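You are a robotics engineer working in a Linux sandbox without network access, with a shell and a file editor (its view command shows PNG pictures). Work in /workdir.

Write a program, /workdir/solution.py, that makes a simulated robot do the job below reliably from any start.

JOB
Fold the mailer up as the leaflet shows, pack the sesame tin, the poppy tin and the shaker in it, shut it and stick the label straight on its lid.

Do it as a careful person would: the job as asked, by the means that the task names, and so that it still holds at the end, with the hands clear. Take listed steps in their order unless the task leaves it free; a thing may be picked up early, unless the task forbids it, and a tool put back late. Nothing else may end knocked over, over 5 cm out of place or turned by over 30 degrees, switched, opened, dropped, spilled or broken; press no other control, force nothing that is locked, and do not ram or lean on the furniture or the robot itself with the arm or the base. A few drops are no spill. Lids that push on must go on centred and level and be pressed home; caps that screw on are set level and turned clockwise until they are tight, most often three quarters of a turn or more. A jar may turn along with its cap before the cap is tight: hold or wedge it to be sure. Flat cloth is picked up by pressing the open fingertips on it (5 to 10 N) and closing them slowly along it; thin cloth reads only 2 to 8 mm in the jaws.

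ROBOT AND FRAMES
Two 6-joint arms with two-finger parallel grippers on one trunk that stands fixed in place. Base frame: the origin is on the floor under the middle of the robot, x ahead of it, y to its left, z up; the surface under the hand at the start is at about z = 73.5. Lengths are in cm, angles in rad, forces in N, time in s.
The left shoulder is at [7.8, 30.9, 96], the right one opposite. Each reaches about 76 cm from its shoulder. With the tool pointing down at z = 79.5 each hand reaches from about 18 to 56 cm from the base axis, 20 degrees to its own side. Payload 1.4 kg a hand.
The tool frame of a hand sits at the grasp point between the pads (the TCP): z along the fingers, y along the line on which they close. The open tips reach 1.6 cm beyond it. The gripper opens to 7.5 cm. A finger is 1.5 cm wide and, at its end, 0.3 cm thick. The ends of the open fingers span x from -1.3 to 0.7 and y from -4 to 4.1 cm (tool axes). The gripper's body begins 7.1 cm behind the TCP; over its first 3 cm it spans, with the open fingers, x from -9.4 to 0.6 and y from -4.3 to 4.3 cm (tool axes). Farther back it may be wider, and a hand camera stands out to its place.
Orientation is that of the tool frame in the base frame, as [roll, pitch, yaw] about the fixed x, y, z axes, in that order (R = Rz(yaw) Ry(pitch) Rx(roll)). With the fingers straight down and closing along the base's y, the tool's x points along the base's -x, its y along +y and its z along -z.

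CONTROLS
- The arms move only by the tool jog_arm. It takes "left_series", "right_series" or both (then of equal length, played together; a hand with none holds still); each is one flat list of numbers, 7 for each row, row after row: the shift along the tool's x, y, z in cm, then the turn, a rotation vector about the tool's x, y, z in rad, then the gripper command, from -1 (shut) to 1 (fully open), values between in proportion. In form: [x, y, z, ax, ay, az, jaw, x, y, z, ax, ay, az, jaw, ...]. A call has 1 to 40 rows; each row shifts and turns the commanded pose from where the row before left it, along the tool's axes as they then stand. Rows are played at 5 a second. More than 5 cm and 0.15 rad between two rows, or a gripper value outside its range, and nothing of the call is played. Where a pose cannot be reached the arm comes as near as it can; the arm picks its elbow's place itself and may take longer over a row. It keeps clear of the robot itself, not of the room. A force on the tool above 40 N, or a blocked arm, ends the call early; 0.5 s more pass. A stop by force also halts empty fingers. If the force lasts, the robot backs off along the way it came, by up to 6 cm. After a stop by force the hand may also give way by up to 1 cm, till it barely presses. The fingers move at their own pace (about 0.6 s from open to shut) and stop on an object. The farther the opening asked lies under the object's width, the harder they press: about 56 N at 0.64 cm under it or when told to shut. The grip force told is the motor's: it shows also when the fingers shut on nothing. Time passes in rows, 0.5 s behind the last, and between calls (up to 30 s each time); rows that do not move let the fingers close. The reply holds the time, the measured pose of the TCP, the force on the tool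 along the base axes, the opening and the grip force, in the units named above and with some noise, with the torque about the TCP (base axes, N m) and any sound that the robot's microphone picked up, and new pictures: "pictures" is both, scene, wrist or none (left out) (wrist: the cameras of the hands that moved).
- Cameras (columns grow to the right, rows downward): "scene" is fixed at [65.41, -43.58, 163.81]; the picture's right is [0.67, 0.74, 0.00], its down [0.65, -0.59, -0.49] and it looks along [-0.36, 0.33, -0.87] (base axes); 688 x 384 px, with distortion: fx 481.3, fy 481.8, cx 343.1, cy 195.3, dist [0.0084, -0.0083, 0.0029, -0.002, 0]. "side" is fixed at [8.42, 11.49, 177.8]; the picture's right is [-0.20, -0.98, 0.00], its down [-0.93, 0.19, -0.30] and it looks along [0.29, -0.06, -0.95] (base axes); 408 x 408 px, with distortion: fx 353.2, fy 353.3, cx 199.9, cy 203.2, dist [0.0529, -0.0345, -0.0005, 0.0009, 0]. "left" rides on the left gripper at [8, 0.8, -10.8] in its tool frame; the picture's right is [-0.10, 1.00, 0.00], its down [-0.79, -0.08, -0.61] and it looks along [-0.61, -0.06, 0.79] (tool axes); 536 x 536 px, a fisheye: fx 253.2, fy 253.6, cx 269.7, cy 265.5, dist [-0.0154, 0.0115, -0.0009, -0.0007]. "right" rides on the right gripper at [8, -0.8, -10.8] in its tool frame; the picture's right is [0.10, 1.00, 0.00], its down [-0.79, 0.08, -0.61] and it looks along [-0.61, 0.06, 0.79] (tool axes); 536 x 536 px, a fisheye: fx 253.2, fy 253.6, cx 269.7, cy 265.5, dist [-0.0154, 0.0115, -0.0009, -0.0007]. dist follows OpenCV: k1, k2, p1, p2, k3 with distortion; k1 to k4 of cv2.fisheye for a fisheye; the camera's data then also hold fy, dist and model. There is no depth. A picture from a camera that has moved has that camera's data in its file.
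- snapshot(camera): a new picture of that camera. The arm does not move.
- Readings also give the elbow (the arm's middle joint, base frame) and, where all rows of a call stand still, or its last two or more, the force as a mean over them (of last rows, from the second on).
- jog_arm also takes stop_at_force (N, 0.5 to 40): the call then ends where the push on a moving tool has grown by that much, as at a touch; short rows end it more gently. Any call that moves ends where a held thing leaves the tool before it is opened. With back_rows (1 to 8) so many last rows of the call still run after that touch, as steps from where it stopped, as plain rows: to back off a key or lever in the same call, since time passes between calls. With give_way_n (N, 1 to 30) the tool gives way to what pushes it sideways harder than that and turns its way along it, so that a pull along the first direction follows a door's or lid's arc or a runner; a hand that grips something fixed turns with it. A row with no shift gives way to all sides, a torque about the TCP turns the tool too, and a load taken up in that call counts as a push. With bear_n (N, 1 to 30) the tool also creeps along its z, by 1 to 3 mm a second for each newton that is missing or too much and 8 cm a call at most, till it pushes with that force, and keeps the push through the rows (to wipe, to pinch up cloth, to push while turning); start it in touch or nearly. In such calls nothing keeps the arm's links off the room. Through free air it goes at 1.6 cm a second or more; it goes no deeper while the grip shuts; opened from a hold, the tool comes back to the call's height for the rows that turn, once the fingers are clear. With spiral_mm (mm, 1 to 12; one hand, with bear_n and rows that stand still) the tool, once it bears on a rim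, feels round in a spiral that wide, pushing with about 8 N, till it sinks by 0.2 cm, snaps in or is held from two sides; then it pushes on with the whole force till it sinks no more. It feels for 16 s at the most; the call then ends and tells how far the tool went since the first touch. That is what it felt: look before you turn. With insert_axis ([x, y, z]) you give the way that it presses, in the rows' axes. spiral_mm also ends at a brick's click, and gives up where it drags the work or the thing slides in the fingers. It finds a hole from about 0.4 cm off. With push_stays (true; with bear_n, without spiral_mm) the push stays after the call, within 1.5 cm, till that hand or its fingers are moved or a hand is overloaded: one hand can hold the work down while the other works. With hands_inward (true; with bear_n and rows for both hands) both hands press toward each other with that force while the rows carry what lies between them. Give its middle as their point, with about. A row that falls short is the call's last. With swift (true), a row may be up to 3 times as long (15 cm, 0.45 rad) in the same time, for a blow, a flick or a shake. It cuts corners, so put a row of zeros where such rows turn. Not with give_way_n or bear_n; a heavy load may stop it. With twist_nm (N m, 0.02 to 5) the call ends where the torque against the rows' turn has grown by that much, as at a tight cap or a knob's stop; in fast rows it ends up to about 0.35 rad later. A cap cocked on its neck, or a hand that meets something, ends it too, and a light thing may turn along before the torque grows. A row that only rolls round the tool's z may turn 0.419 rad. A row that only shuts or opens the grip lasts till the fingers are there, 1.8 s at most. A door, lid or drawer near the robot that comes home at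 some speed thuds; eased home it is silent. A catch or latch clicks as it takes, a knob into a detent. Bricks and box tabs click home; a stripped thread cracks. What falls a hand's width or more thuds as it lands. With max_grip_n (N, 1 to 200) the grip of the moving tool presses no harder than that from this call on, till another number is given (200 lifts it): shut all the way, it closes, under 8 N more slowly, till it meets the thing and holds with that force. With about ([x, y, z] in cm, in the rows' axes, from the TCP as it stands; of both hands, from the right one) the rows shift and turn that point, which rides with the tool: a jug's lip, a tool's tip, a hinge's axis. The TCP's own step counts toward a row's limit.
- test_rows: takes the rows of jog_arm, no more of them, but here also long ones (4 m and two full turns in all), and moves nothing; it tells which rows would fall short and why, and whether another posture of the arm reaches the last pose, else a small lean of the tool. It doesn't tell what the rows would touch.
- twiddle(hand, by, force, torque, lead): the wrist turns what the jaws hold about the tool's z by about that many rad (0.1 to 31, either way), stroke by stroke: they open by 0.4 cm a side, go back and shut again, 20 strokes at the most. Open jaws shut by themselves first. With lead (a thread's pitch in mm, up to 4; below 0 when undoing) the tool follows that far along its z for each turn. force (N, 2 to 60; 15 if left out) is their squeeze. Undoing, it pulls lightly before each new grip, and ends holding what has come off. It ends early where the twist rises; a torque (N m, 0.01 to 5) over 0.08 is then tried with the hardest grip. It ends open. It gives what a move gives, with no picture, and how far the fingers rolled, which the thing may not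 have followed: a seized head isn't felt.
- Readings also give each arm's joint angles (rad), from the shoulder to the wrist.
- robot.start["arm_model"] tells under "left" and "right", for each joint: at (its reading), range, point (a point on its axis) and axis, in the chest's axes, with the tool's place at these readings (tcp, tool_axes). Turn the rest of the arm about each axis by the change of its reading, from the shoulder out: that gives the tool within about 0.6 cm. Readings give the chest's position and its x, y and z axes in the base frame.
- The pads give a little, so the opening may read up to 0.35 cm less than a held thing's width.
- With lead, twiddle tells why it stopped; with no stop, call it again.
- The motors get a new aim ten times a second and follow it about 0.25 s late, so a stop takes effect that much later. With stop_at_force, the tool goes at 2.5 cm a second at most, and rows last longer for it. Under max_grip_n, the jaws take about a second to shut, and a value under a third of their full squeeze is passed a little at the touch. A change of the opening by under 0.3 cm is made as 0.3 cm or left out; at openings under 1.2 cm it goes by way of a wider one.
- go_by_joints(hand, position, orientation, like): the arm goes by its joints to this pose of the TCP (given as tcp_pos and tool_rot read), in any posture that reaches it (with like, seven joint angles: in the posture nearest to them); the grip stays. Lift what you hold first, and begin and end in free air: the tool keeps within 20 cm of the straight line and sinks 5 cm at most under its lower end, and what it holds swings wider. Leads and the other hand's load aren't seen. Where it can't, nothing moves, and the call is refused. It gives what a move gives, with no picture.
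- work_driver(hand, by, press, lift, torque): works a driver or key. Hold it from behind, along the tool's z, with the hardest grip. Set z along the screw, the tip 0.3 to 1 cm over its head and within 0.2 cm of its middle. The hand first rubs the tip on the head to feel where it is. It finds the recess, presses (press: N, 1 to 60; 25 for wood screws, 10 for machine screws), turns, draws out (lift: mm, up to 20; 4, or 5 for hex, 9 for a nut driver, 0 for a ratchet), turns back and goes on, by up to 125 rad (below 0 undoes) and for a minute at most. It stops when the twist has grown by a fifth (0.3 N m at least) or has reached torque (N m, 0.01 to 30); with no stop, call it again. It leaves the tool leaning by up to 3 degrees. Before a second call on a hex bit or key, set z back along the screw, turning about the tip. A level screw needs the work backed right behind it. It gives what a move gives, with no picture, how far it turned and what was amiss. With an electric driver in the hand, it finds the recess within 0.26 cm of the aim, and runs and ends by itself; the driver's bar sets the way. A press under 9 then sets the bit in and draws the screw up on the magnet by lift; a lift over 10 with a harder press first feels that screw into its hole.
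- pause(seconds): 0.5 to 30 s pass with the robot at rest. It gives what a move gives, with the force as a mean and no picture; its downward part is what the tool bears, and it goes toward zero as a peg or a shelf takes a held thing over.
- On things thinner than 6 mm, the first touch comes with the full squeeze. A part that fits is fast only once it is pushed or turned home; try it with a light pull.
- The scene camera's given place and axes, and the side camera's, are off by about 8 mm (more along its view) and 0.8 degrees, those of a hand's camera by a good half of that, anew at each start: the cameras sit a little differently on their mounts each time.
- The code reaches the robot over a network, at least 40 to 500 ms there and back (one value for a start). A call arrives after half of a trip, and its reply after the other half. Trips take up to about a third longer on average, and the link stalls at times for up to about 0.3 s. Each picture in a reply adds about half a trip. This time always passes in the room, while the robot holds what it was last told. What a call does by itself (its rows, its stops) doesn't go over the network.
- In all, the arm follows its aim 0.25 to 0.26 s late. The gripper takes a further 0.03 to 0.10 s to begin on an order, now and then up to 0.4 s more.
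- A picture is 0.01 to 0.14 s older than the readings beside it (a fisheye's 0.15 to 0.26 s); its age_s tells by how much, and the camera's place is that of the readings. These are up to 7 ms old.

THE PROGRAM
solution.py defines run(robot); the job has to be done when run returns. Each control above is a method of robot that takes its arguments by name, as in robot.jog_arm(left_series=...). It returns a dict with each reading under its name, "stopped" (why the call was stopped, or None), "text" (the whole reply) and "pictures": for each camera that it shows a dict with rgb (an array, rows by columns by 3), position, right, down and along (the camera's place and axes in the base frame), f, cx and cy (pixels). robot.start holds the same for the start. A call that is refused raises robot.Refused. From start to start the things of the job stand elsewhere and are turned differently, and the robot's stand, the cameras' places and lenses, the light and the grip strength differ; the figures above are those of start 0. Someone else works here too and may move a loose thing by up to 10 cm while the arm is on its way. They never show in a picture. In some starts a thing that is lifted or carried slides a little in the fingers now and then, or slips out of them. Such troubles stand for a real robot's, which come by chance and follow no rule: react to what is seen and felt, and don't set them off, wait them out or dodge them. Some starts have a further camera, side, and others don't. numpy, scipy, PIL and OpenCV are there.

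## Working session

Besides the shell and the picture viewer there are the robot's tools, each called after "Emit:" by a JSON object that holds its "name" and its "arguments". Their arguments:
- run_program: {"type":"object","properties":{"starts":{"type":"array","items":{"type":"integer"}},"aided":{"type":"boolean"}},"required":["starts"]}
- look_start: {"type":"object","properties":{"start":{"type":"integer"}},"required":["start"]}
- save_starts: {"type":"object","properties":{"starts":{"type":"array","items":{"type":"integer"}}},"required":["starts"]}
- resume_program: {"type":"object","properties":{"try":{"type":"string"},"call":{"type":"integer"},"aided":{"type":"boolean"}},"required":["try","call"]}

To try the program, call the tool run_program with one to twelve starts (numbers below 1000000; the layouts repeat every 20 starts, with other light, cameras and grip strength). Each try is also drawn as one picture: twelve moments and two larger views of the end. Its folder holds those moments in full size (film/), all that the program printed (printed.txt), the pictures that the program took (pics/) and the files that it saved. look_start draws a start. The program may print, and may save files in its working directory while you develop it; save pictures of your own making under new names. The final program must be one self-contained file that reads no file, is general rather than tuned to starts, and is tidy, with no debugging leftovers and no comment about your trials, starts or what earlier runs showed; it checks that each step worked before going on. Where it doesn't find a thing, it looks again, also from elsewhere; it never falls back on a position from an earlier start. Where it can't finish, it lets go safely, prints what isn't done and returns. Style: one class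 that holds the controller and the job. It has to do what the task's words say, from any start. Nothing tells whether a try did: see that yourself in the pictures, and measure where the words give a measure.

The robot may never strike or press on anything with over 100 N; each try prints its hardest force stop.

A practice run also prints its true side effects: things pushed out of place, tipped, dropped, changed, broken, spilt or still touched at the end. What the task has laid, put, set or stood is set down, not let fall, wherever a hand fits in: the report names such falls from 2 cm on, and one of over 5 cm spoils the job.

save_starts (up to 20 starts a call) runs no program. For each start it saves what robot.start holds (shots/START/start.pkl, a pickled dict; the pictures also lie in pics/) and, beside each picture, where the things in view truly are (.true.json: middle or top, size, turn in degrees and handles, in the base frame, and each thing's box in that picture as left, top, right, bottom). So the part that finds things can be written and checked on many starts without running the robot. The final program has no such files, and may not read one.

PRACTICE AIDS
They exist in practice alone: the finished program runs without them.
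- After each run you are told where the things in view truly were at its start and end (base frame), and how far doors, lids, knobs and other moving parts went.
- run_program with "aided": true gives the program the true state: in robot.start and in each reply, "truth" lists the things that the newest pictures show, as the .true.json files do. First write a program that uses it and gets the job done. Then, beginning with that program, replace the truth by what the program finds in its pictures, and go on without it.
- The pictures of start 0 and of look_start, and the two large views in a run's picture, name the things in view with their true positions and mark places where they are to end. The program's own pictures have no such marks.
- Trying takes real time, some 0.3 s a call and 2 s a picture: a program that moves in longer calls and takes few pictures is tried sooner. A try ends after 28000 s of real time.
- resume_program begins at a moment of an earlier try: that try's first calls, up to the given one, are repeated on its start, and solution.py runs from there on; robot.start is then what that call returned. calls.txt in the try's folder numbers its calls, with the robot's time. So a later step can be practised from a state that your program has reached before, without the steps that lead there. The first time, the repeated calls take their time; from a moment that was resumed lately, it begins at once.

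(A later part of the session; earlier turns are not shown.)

View /workdir/dev/v.png

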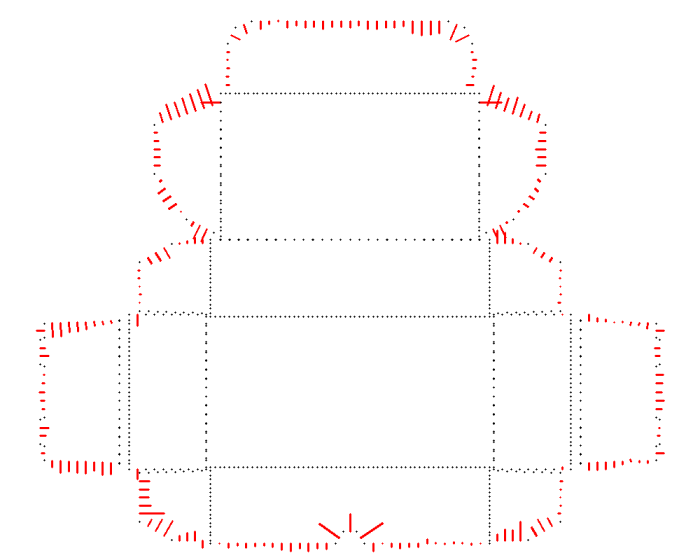

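```bash
cd /workdir/dev; ls; wc -l src/*.py harness.py; cat mk.sh show.sh; cat src/a_geometry.py
```

```text
ba.py
c1.py
cam.py
dry.py
dry2.py
e1.py
e10.py
e11.py
e12.py
e13.py
e14.py
e15.py
e16.py
e17.py
e18.py
e19.py
e2.py
e20.py
e21.py
e22.py
e23.py
e24.py
e3.py
e4.py
e5.py
e6.py
e7.py
e8.py
e9.py
ed.py
f1.py
f2.py
f3.py
fitflat.py
flat.pkl
flat2.pkl
fr.py
fr2.py
gshape.py
harness.py
kc.py
kin.py
kp.py
lay.py
lay2.py
lib0.py
lib1.py
lv.py
mk.sh
mont.py
pf.py
prim.py
pv.py
pv2.py
rect.py
show.sh
src
t1.py
t2.py
t3.py
t4.py
t5.py
t6.py
top.py
truth.py
v.png
v1.py
v2.png
v2.py
v3.py
v_left.png
v_right.png
v_scene.png
v_side.png
vt.py
  263 src/a_geometry.py
  145 src/b_vision.py
  142 src/c_finders.py
  422 src/d_control.py
  733 src/e_job.py
   57 harness.py
 1762 total
#!/bin/bash
# mk.sh [until] [run call] : build the practice solution.py;  mk.sh final : the plain one
cd /workdir/dev; cat src/*.py > ../solution.py; [ "$1" = final ] && exit
cat harness.py >> ../solution.py; echo "UNTIL=${1:-99}" >> ../solution.py
[ -n "$2" ] && python3 -c "
import pickle,base64,glob,zlib
print('RESUME=',base64.b64encode(zlib.compress(pickle.load(open(glob.glob('../runs/$2*/mem.pkl')[0],'rb'))[$3])))" >> ../solution.py
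python3 -m py_compile ../solution.py
#!/bin/bash
# show.sh [from-pattern] [rundir-glob]
cd /workdir/runs; for d in ${2:-$(ls | tail -1 | cut -c1-3)}*; do echo "#### $d"; sed -n "/${1:-.}/,\$p" $d/log.txt | grep -E "${G:-.}" | sed 's/  */ /g; s/\[ /[/g; s/ \]/]/g; s/\b0\././g; s/-\. /0 /g' | cut -c1-${W:-260} | head -${N:-200}; done
"""Fold a mailer, pack two tins and a shaker in it, shut it and label it.

Lengths are in cm, forces in N and angles in degrees, except for joint angles (rad).
Moves are written in the mailer's frame: the origin is on the table under the middle of its
base, u points from the front wall to the back wall, v to the left and z up.
"""
import re
from types import SimpleNamespace

import cv2
import numpy as np
from scipy.optimize import least_squares
from scipy.spatial import cKDTree
from scipy.spatial.transform import Rotation

X, Y, Z = np.eye(3)
LEFT, RIGHT = 1, -1
HANDS = (LEFT, RIGHT)
NAME = {LEFT: "left", RIGHT: "right"}
TABLE = 73.5
ATTEMPTS = 5


# ---------------------------------------------------------------- rigid motions

def sin(angle):
    return np.sin(np.radians(angle))


def cos(angle):
    return np.cos(np.radians(angle))


def bearing(vector):
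    return np.degrees(np.arctan2(vector[1], vector[0]))


def spin(axis, radians):
    """Rotation matrices about coordinate axis 0, 1 or 2."""
    matrix = np.zeros(np.shape(radians) + (3, 3))
    i, j = (axis + 1) % 3, (axis + 2) % 3
    matrix[..., axis, axis] = 1
    matrix[..., i, i] = matrix[..., j, j] = np.cos(radians)
    matrix[..., j, i] = np.sin(radians)
    matrix[..., i, j] = -matrix[..., j, i]
    return matrix


def rx(angle):
    return spin(0, np.radians(angle))


def ry(angle):
    return spin(1, np.radians(angle))


def rz(angle):
    return spin(2, np.radians(angle))


def pose(position=(0, 0, 0), rotation=np.eye(3)):
    matrix = np.zeros(np.shape(position)[:-1] + (4, 4))
    matrix[..., :3, :3], matrix[..., :3, 3], matrix[..., 3, 3] = rotation, position, 1
    return matrix


def on_table(x, y, yaw=0):
    return pose([x, y, TABLE], rz(yaw))


def apply(frame, points):
    """Carry many points by one frame, or one point by many frames."""
    return (frame[..., :3, :3] @ np.asarray(points, float)[..., None])[..., 0] + frame[..., :3, 3]


def rotvec(rotation):
    return Rotation.from_matrix(rotation).as_rotvec()


def blend(first, second, share, point=np.zeros(3)):
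    """The pose between two others for which `point` travels on a straight line."""
    turn = rotvec(first[:3, :3].T @ second[:3, :3])
    rotation = first[:3, :3] @ Rotation.from_rotvec(share * turn).as_matrix()
    place = (1 - share) * apply(first, point) + share * apply(second, point)
    return pose(place - rotation @ point, rotation)


def aim(heading=0, pitch=0, lean=0):
    """A tool orientation. All zero: fingers down, jaws across u, camera on the robot's side."""
    return rz(heading) @ rx(lean) @ ry(-pitch) @ np.diag([-1., 1, -1])


# ---------------------------------------------------------------- the arms

TIP = np.array([0, 0, 1.6])
WRIST_TO_TCP = np.array([4.4, 0, 16.63])
FLANGE = np.array([[0, 0, 1.], [0, 1, 0], [-1, 0, 0]])
UPPER_ARM, FOREARM, WRIST_LINK = np.array([0, 0, 26.4]), np.array([24.5, 0, 6]), 7.4
JOINT_RANGE = np.array([[-2.583, -1.535, .035, -1.535, .035, -2.059],
                        [3.019, 2.059, 3.054, 1.535, 3.106, 2.059]])
STIFFNESS = np.array([80, 80, 80, 10, 10, 10.])       # N m per rad of the joint servos
FLEX = np.array([.1, 0, .03, .1, .12, .1])            # unread give, as a share of the servos'
STICTION = np.array([4, 11, 10, 8, 5, 4]) * 1e-3      # lag of a joint behind its command
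SAG = np.array([1, -3, 9, -6, 0, 2]) * 1e-3
# What is calibrated in an arm: joint offsets, bending per N m of gravity, camera shift and turn.
ERROR_MEAN = np.r_[np.zeros(6), 0, .02, .16, .4, .7, .4, np.zeros(6)]
ERROR_SPREAD = np.r_[.5, .5, .8, 1, 2, 5, .001, .05, .1, .3, .4, .4, [.5] * 3, [.3] * 3]


def shoulder(hand):
    return np.array([6, 30 * hand, 96.])


def links(hand, joints):
    """Origins and orientations of the six links of an arm, and the tool's pose."""
    q = np.moveaxis(joints, -1, 0)
    turns = [spin(2, -hand * q[0])]
    for axis, angle in ((1, q[1]), (1, q[2] - np.pi / 2), (1, q[3]),
                        (2, hand * (q[4] - np.pi / 2)), (0, -hand * q[5])):
        turns.append(turns[-1] @ spin(axis, angle))
    origins = [shoulder(hand) + turns[0] @ np.zeros(3)]
    for turn, link in zip(turns, (2 * X, UPPER_ARM, FOREARM, WRIST_LINK * X, np.zeros(3))):
        origins.append(origins[-1] + turn @ link)
    tool = turns[5] @ FLANGE
    return origins, turns, pose(origins[5] + tool @ WRIST_TO_TCP, tool)


def forward(hand, joints):
    return links(hand, joints)[2]


def solve_arm(hand, tool):
    """Joint angles for tool poses, and how far (rad) they stay inside the arm's limits."""
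    x, y, z = np.moveaxis(apply(tool, -WRIST_TO_TCP) - shoulder(hand), -1, 0)
    swing = np.arctan2(y, x)
    wrist = spin(2, -swing) @ tool[..., :3, :3] @ FLANGE.T
    pitch = np.arctan2(-wrist[..., 2, 0], wrist[..., 0, 0])
    out, up = np.hypot(x, y) - 2 - WRIST_LINK * np.cos(pitch), z + WRIST_LINK * np.sin(pitch)
    upper, fore, span = UPPER_ARM[2], np.linalg.norm(FOREARM), np.hypot(out, up)
    bend = np.arccos(np.clip((span ** 2 - upper ** 2 - fore ** 2) / (2 * upper * fore), -1, 1))
    lift = np.arctan2(out, up) - np.arctan2(fore * np.sin(bend), upper + fore * np.cos(bend))
    elbow = bend + np.arctan2(FOREARM[2], FOREARM[0])
    joints = np.stack([-hand * swing, lift, elbow, pitch - lift - elbow + np.pi / 2,
                       hand * np.arcsin(np.clip(wrist[..., 1, 0], -1, 1)) + np.pi / 2,
                       hand * np.arctan2(wrist[..., 1, 2], wrist[..., 1, 1])], -1)
    room = np.minimum(joints - JOINT_RANGE[0], JOINT_RANGE[1] - joints).min(-1)
    return joints, np.minimum(room, (upper + fore - span) / 10)


def torques(hand, origins, turns, point, force):
    """Joint torques (N m) of a force that acts at a point."""
    axes = (-hand * Z, Y, Y, Y, hand * Z, -hand * X)
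    return np.stack([np.sum(np.cross(point - origin, force) * (turn @ axis), -1) / 100
                     for origin, turn, axis in zip(origins, turns, axes)], -1)


def gravity(hand, joints):
    """Joint torques of the arm's own weight."""
    at, turns, _ = links(hand, joints)
    masses = ((1.24, (at[1] + at[2]) / 2), (.85, (at[2] + at[3]) / 2),
              (.46, at[4] + turns[3] @ (3.95 * Z)), (.35, at[4] + turns[4] @ (3.5 * X)),
              (.6, at[4] + turns[5] @ (7.6 * X)))
    return sum(torques(hand, at, turns, centre, -9.81 * mass * Z) * (np.arange(6) <= link)
               for link, (mass, centre) in enumerate(masses, 1))


def joint_error(hand, joints, errors):
    """How far the joints truly stand from their readings."""
    return np.radians(errors[:6] + errors[6:12] * gravity(hand, joints))


def camera_mount(nominal, errors):
    """The camera's true pose in the tool's frame."""
    turn = Rotation.from_rotvec(errors[15:], degrees=True).as_matrix()
    return pose(nominal[:3, 3] + errors[12:15], turn @ nominal[:3, :3])


# ---------------------------------------------------------------- the mailer

CARD = .28                          # thickness
DEPTH, WIDTH = 5.65, 10.83          # half sizes of the base
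EAR, WING = 10.48, 9.73             # v of the ears' and the wings' creases
WALL, LID = 5.8, 11.                # lengths of the walls and of the lid
BOX_TOP = WALL + CARD


def draw_blank():
    """The flat blank as {panel: (parent, point on its crease, axis that folds it up, outline)}."""
    def mirrored(half):
        return half + [(u, -v) for u, v in half[::-1]]

    def strip(inner, outer, half):
        return [(-half, inner), (half, inner), (half, outer), (-half, outer)]

    ear = [(5.9, EAR), (11.2, EAR), (11.15, 13.4), (9.75, 15.8), (6.1, 15.8)]
    panels = {
        "base": (None, (0, 0), Z, mirrored([(-DEPTH, WIDTH), (DEPTH, WIDTH)])),
        "front": ("base", (-DEPTH, 0), Y,
                  mirrored([(-DEPTH, EAR), (-11.4, EAR), (-11.4, 1.1), (-10.5, .5)])),
        "back": ("base", (DEPTH, 0), -Y, mirrored([(DEPTH, EAR), (11.45, EAR)])),
        "lid": ("back", (11.45, 0), -Y, mirrored([(11.45, WING), (22.45, WING)])),
        "flap": ("lid", (22.45, 0), -Y,
                 mirrored([(22.45, 9.32), (26.2, 9.2), (27.4, 8.6), (27.86, 7.4)])),
    }
    for side in HANDS:
        for name, parent, crease, outline in (
                ("front ear", "front", EAR, [(-u, v) for u, v in ear]),
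                ("back ear", "back", EAR, ear),
                ("outer", "base", WIDTH, strip(WIDTH, 16.62, 5.8)),
                ("top", ("outer", side), 16.62, strip(16.62, 17.32, 5.4)),
                ("inner", ("top", side), 17.32,
                 [(v, u) for u, v in mirrored([(17.32, 5.35), (23, 5.15), (23, 4.1), (23.3, 3.9),
                                               (23.3, 2.1), (23, 1.9)])]),
                ("wing", "lid", WING,
                 [(11.7, WING), (13, 12.3), (16.4, 14.7), (20.1, 14.7), (21.75, WING)])):
            panels[name, side] = (parent, (0, side * crease), side * X,
                                  [(u, side * v) for u, v in outline])
    return panels


def sample_outlines(panels, step=.7):
    """Points along all outlines: their place, direction, panel, and whether they are corners."""
    samples = []
    for index, (_, _, _, outline) in enumerate(panels.values()):
        corners = np.c_[outline, np.zeros(len(outline))]
        for start, end in zip(corners, np.roll(corners, -1, 0)):
            length = np.linalg.norm(end - start)
            samples += [(start + share * (end - start), (end - start) / length, index, share == 0)
                        for share in np.linspace(0, 1, int(length / step) + 1, endpoint=False)]
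    return map(np.array, zip(*samples))


PANELS = draw_blank()
RIM, RIM_DIRECTION, RIM_PANEL, RIM_CORNER = sample_outlines(PANELS)
RIM_STARTS = np.flatnonzero(np.diff(RIM_PANEL)) + 1
PLACE = ("x", "y", "yaw")
# A mailer's shape is a dict of its pose and the angle of each panel's crease. "tilt" lifts the
# base about the back crease and leaves the back wall as it stands.
FLAT = dict.fromkeys(PLACE + ("z", "roll", "tilt") + tuple(PANELS)[1:], 0.)


def panel_frames(shape):
    """For each panel, the motion that takes it from the flat blank's mid-plane into the room."""
    frames = {"base": pose([shape["x"], shape["y"], TABLE + CARD / 2 + shape["z"]], rz(shape["yaw"]))
              @ pose(DEPTH * X, ry(shape["tilt"]) @ rx(shape["roll"])) @ pose(-DEPTH * X)}
    for name, (parent, (u, v), axis, _) in PANELS.items():
        if parent:
            angle = shape[name] + shape["tilt"] * (name == "back")
            turn = cv2.Rodrigues(axis * np.radians(angle))[0]
            frames[name] = frames[parent] @ pose([u, v, 0] - turn @ [u, v, 0], turn)
    return np.array(list(frames.values()))


def rim_points(shape, eye=None):
    """The outline points in the room; with an eye, on the faces that it sees."""
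    frames = panel_frames(shape)
    if eye is not None:
        normals = frames[:, :3, 2]
        facing = np.sign(np.sum((eye - frames[:, :3, 3]) * normals, 1, keepdims=True))
        frames[:, :3, 3] += CARD / 2 * facing * normals
    return apply(frames[RIM_PANEL], RIM)
```

```bash
cd /workdir/dev; cat src/b_vision.py src/c_finders.py
```

```text
# ---------------------------------------------------------------- pictures

def make_view(picture):
    """A picture with its camera and its colours, measured against the blue of the table."""
    axes = Rotation.from_matrix(np.c_[picture["right"], picture["down"], picture["along"]])
    view = SimpleNamespace(
        pose=pose(picture["position"], axes.as_matrix()), dist=np.array(picture["dist"]),
        focal=np.array([picture["f"], picture["fy"]]), fisheye=picture["model"] == "fisheye",
        centre=np.array([picture["cx"], picture["cy"]]),
        rgb=cv2.GaussianBlur(np.asarray(picture["rgb"], "f4"), (0, 0), .8) + 4)
    red, green, blue = np.moveaxis(np.log(view.rgb), 2, 0)
    magenta, warmth, value = red + blue - 2 * green, red - blue, view.rgb.max(2)
    table = (warmth < -.17) & (abs(magenta) < .12) & (value > 60)
    usual = [np.median(channel[table]) if table.sum() > 2000 else default
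             for channel, default in ((magenta, 0), (warmth, -.28), (value, 150))]
    view.magenta, view.warmth, view.light = magenta - usual[0], warmth - usual[1], value / usual[2]
    off_blue = view.warmth - 1.4 * view.magenta
    grey = (off_blue > .15) & (view.magenta < .25) & ((off_blue < .42) | (view.light < .5))
    hidden = cv2.morphologyEx((grey | (view.light < .25)).astype("u1"), cv2.MORPH_OPEN, disc(2))
    # 1 on card, -1 on what lies behind it, 0 where the robot may be in the way.
    view.card = np.clip((view.magenta - .19) / .12, -1, 1) * (1 - cv2.dilate(hidden, disc(1)))
    view.coarse = cv2.blur(view.card, (3, 3))[1::3, 1::3].copy()
    return view


def disc(radius):
    return cv2.getStructuringElement(cv2.MORPH_ELLIPSE, (2 * radius + 1,) * 2)


def project(view, points):
    """The pixels at which a camera sees points."""
    x, y, z = np.moveaxis((points - view.pose[:3, 3]) @ view.pose[:3, :3], -1, 0)
    k = view.dist
    if view.fisheye:
        radius = np.hypot(x, y) + 1e-9
        angle = np.minimum(np.arctan2(radius, z), 2)
        gain = angle * np.polyval([*k[3::-1], 1], angle ** 2) / radius
        x, y = x * gain, y * gain
    else:
        x, y = x / z, y / z
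        square = x * x + y * y
        gain = np.polyval([k[4], k[1], k[0], 1], square) + 2 * k[2] * y + 2 * k[3] * x
        x, y = x * gain + k[3] * square, y * gain + k[2] * square
    return np.stack([x, y], -1) * view.focal + view.centre


def pick(image, pixels):
    """An image's values on a 2-D array of pixels; zero outside of it."""
    return cv2.remap(np.asarray(image, "f4"), pixels.astype("f4"), None, cv2.INTER_LINEAR)


def silhouette(pixels, size):
    """The mask that the panels cover, given the pixels of their outline points."""
    mask = np.zeros(size, "u1")
    for outline in np.split(np.rint(pixels * 16).astype("i4"), RIM_STARTS):
        cv2.fillPoly(mask, [outline], 1, shift=4)
    return mask


def coverage(views, shape):
    """How many coarse pixels of card a shape covers, less those of background."""
    points = rim_points(shape)
    return sum(np.vdot(view.coarse, silhouette((project(view, points) - 1) / 3, view.coarse.shape))
               for view in views)


def search_shape(views, shape, spread):
    """Coarse fit: change the values named in `spread` till the model covers the card best."""
    def score(trial):
        return coverage(views, trial) - 2 * sum(((trial[key] - shape[key]) / spread[key]) ** 2
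                                                for key in spread)

    best, top = shape, score(shape)
    for stride in (2, 1, .5, .25, .12):
        improved = True
        while improved:
            improved = False
            for key in spread:
                for sign in (1, -1):
                    trial = {**best, key: best[key] + sign * stride * spread[key]}
                    value = score(trial)
                    if value > top + 1:
                        best, top, improved = trial, value, True
                        break
    return best


def match_outline(view, shape, reach):
    """Find the card's edge within `reach` pixels of the model's silhouette.

    Gives the matched outline points, their outward normals in the picture, the offsets along
    these, and how many points could have been matched.
    """
    points = rim_points(shape, view.pose[:3, 3])
    pixels = project(view, points)
    along = np.einsum("nij,nj->ni", panel_frames(shape)[RIM_PANEL, :3, :3], RIM_DIRECTION)
    normals = (project(view, points + .01 * along) - pixels) @ [[0, 1], [-1, 0]]
    normals /= np.linalg.norm(normals, axis=1, keepdims=True) + 1e-12
    cover = pick(silhouette(pixels, view.card.shape),
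                 pixels[:, None] + np.array([-4, -2, 2, 4])[:, None] * normals[:, None])
    outward = cover @ [.5, .5, -.5, -.5]
    normals *= np.sign(outward)[:, None]
    steps = np.arange(-reach - 3, reach + 4)
    lines = pick(view.card, pixels[:, None] + steps[:, None] * normals[:, None])
    split = np.argmax((np.cumsum(lines, 1) - .05 * abs(steps))[:, 2:-3], 1) + 2
    near = np.take_along_axis(lines, split[:, None] + np.arange(-2, 4), 1)
    across = steps[split, None] + np.arange(-5, 5)
    tint = pick(view.rgb, pixels[:, None] + across[..., None] * normals[:, None]) @ [1, -2, 1]
    inside, outside = tint[:, :2].mean(1), tint[:, -2:].mean(1)
    filled = (tint[:, 2:-2].mean(1) - outside) / np.maximum(inside - outside, 5)
    offsets = steps[split] - 3.5 + 6 * np.clip(filled, 0, 1)
    visible = (abs(outward) > .9) & ~RIM_CORNER
    found = visible & (near[:, :2].mean(1) > .5) & (near[:, 4:].mean(1) < -.5)
    open_to_view = visible & (lines[:, reach:reach + 7] != 0).all(1)
    return np.flatnonzero(found), normals[found], offsets[found], np.sum(open_to_view | found)


def refine_shape(views, shape, spread, expected):
    """Fine fit of the values named in `spread` to the card's edges.

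    Gives the shape, the uncertainty of each value, and the number and share of outline points
    that agree with the pictures.
    """
    keys = list(spread)
    prior = np.array([spread[key] ** -2. for key in keys])
    for reach in (16, 12, 8, 6, 4, 4, 3, 3):
        normal = np.diag(prior)
        pull = prior * [expected[key] - shape[key] for key in keys]
        points = rim_points(shape)
        moved = np.array([rim_points({**shape, key: shape[key] + .01}) for key in keys])
        agreeing = total = 0
        for view in views:
            index, normals, offsets, count = match_outline(view, shape, reach)
            slope = np.sum((project(view, moved[:, index]) - project(view, points[index]))
                           * normals, 2) / .01
            weight = .2 / (1 + (offsets / (reach / 3)) ** 2)
            normal += slope * weight @ slope.T
            pull += slope * weight @ offsets
            agreeing, total = agreeing + len(index), total + count
        change = np.linalg.solve(normal, pull)
        shape = {**shape, **{key: shape[key] + step for key, step in zip(keys, change)}}
    doubt = dict(zip(keys, np.sqrt(np.diag(np.linalg.inv(normal)))))
    return SimpleNamespace(shape=shape, doubt=doubt, points=agreeing, share=agreeing / max(total, 1))


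# ---------------------------------------------------------------- the other things

# Diameter, height, place across the box (v) and a test for the colour that marks it.
GOODS = {
    "sesame tin": (5.4, 2.4, -5.7, lambda view: (view.magenta < -.2) & (view.warmth > .65)),
    "poppy tin": (5.4, 2.4, .4, lambda view: (view.warmth < -.22) & (view.light > .25)),
    "shaker": (4.4, 3.4, 6., lambda view: (view.magenta < -.45) & (view.warmth < .2)),
}
LABEL = np.array([4.5, 3.])                 # half length and half width
LABEL_V = -2.3                              # where the leaflet shows it on the lid
FEEDER = np.array([[-2.1, -6, -1], [9.7, 6, 7.5]])      # corners, from below the label's middle
LEAFLET_HALF, LEAFLET_LEAN = 21, 30
WORK_AREA, MAP_STEP = (10, 88, -58, 66), .5


def plane(area, height, step):
    """A grid of points over (x from, x to, y from, y to), at a height above the table."""
    x, y = np.arange(area[0], area[1], step), np.arange(area[2], area[3], step)
    return np.stack(np.broadcast_arrays(x[:, None], y[None], TABLE + height), -1)


def around(place, reach):
    return place[0] - reach, place[0] + reach, place[1] - reach, place[1] + reach


def find_container(view, name, area, step=.2):
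    """The round top of a tin or the shaker, as (how well it shows from 0 to 1, x, y)."""
    diameter, height, _, marked = GOODS[name]
    grid = plane(area, height, step)
    pixels = project(view, grid)
    near = disc(int((diameter / 2 + 1) / step)) * step ** 2
    coloured = cv2.filter2D(pick(marked(view), pixels), -1, near) > .6
    along_x, along_y = np.gradient(np.log(pick(view.rgb, pixels) + 10), step, axis=(0, 1))
    edges = np.sum((along_x + 1j * along_y) ** 2, 2)
    edges /= abs(edges) + .1
    span = np.arange(-int(3.2 / step), int(3.2 / step) + 1) * step
    offset = span[:, None] + 1j * span[None]
    ring = np.exp(-((abs(offset) - diameter / 2 + .15) / .25) ** 2 + 2j * np.angle(offset))
    ring /= abs(ring).sum()
    score = coloured * sum(cv2.filter2D(part(edges), -1, part(ring)) for part in (np.real, np.imag))
    best = np.unravel_index(score.argmax(), score.shape)
    return score[best], *grid[best][:2]


def find_label(view, area, height, step=.1):
    """The label lying level at a height, as (misfit in cm, x, y, heading), or None."""
    grid = plane(area, height, step)
    white = (view.light > 1) & (view.warmth > .14) & (abs(view.magenta) < .15)
    mask = (pick(white, project(view, grid)) > .5).astype("u1")
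    mask = cv2.morphologyEx(mask, cv2.MORPH_CLOSE, disc(4))
    found = []
    for contour in cv2.findContours(mask, cv2.RETR_EXTERNAL, cv2.CHAIN_APPROX_NONE)[0]:
        if 38 < cv2.contourArea(contour) * step ** 2 < 75:
            rim = grid[contour[:, 0, 1], contour[:, 0, 0], :2]

            def misfit(guess):
                local = (rim - guess[:2]) @ rz(guess[2])[:2, :2]
                return (abs(local) - LABEL).max(1) - .3 * np.tanh(guess[3])

            for heading in (-60, 0, 60):
                fit = least_squares(misfit, [*rim.mean(0), heading, 0], loss="cauchy", f_scale=.15)
                found.append((np.percentile(abs(fit.fun), 75), *fit.x[:2], (fit.x[2] + 90) % 180 - 90))
    return min(found) if found and min(found)[0] < .2 else None


def map_table(views):
    """A map of the work area that tells where bare table (or flat card) was seen."""
    grid = plane(WORK_AREA, 0, MAP_STEP)
    return sum(pick((abs(view.warmth - 1.4 * view.magenta) < .14) & (view.light > .5),
                    project(view, grid)) for view in views) > 1.5


def is_bare(table, points):
    """The map's values at a 2-D array of points."""
    return pick(table, (points[..., 1::-1] - WORK_AREA[2::-2]) / MAP_STEP)


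def find_leaflet(table):
    """The frame at the middle of the leaflet's foot: where bare table ends over its width."""
    foot = np.linspace(-LEAFLET_HALF, LEAFLET_HALF, 43)[:, None] * Y
    beside = np.array([[u, v * (LEAFLET_HALF + 1), 0] for u in range(1, 8) for v in (-1, 1)])
    frames = np.array([on_table(x, y, yaw) for x in np.arange(50, 80, .7)
                       for y in range(-30, 31, 2) for yaw in range(-14, 15, 2)])

    def share(points):
        return is_bare(table, apply(frames[:, None], points)).mean(1)

    return frames[np.argmax(share(foot - .7 * X) - share(foot + .7 * X) + .5 * share(beside))]


def calibrate(shots, shape):
    """Fit both arms' errors and the blank's place to wrist pictures of the flat blank.

    A shot holds the hand, its joints, the camera's nominal mount, the view, and outline points
    of the blank with the pixels where they show. Gives errors, place and each shot's misfit.
    """
    def unpack(values):
        return ({hand: ERROR_MEAN + ERROR_SPREAD * part
                 for hand, part in zip(HANDS, np.split(values[3:], 2))}, on_table(*values[:3]))

    def misfits(values):
        errors, blank = unpack(values)
        for shot in shots:
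            error = errors[shot.hand]
            bent = shot.joints + np.radians(error[:6] + error[6:12] * shot.load)
            shot.view.pose = forward(shot.hand, bent) @ camera_mount(shot.mount, error)
        return np.array([(project(shot.view, apply(blank, shot.points)) - shot.pixels).ravel()
                         for shot in shots])

    values = np.r_[[shape[key] for key in PLACE], np.zeros(2 * len(ERROR_MEAN))]
    weights = np.ones((len(shots), 1))
    for _ in range(3):
        values = least_squares(lambda trial: np.r_[(.5 * weights * misfits(trial)).ravel(), trial[3:]],
                               values, method="lm", xtol=1e-4).x
        misfit = misfits(values).std(1)
        weights = 1 / (1 + (misfit[:, None] / (3 * np.median(misfit))) ** 2)
    return unpack(values)[0], values[:3], misfit


def box_distance(points, corners):
    """Signed distance of points from a box that is given by two corners."""
    beyond = np.maximum(corners[0] - points, points - corners[1])
    return np.linalg.norm(np.maximum(beyond, 0), axis=-1) + np.minimum(beyond.max(-1), 0)


TRUNK = (np.array([[-20, -60, 79], [16.2, 60, 86.5]]), np.array([[-20, -8, 0], [13.1, 8, 200]]))


def arm_balls(hand, joints, widths):
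    """Centres and radii of balls that cover a gripper and its wrist in a series of postures."""
    at, turns, tool = links(hand, joints)
    balls = [(at[4] + 4 * turns[3][..., 2], 4), (at[3], 4), (apply(tool, [8.3, .8 * hand, -12.4]), 2.4)]
    for side in (-1, 1):
        jaw = tool[..., :3, 1] * side * widths[..., None] / 2
        for x, y, z, radius in ((0, .15, 1.3, .4), (-1.2, .4, -.8, 1.2), (-4, .8, -2.6, 1),
                                (-8, .8, -3.8, .8), (0, 1, -4.5, 1)):
            balls.append((apply(tool, [x, side * y, z]) + jaw, radius))
        balls += [(apply(tool, [x, side * 2.8, -8.5]), 1.8) for x in (-1, -8)]
    centres, radii = zip(*balls)
    return np.stack(centres, -2), np.array(radii)
```

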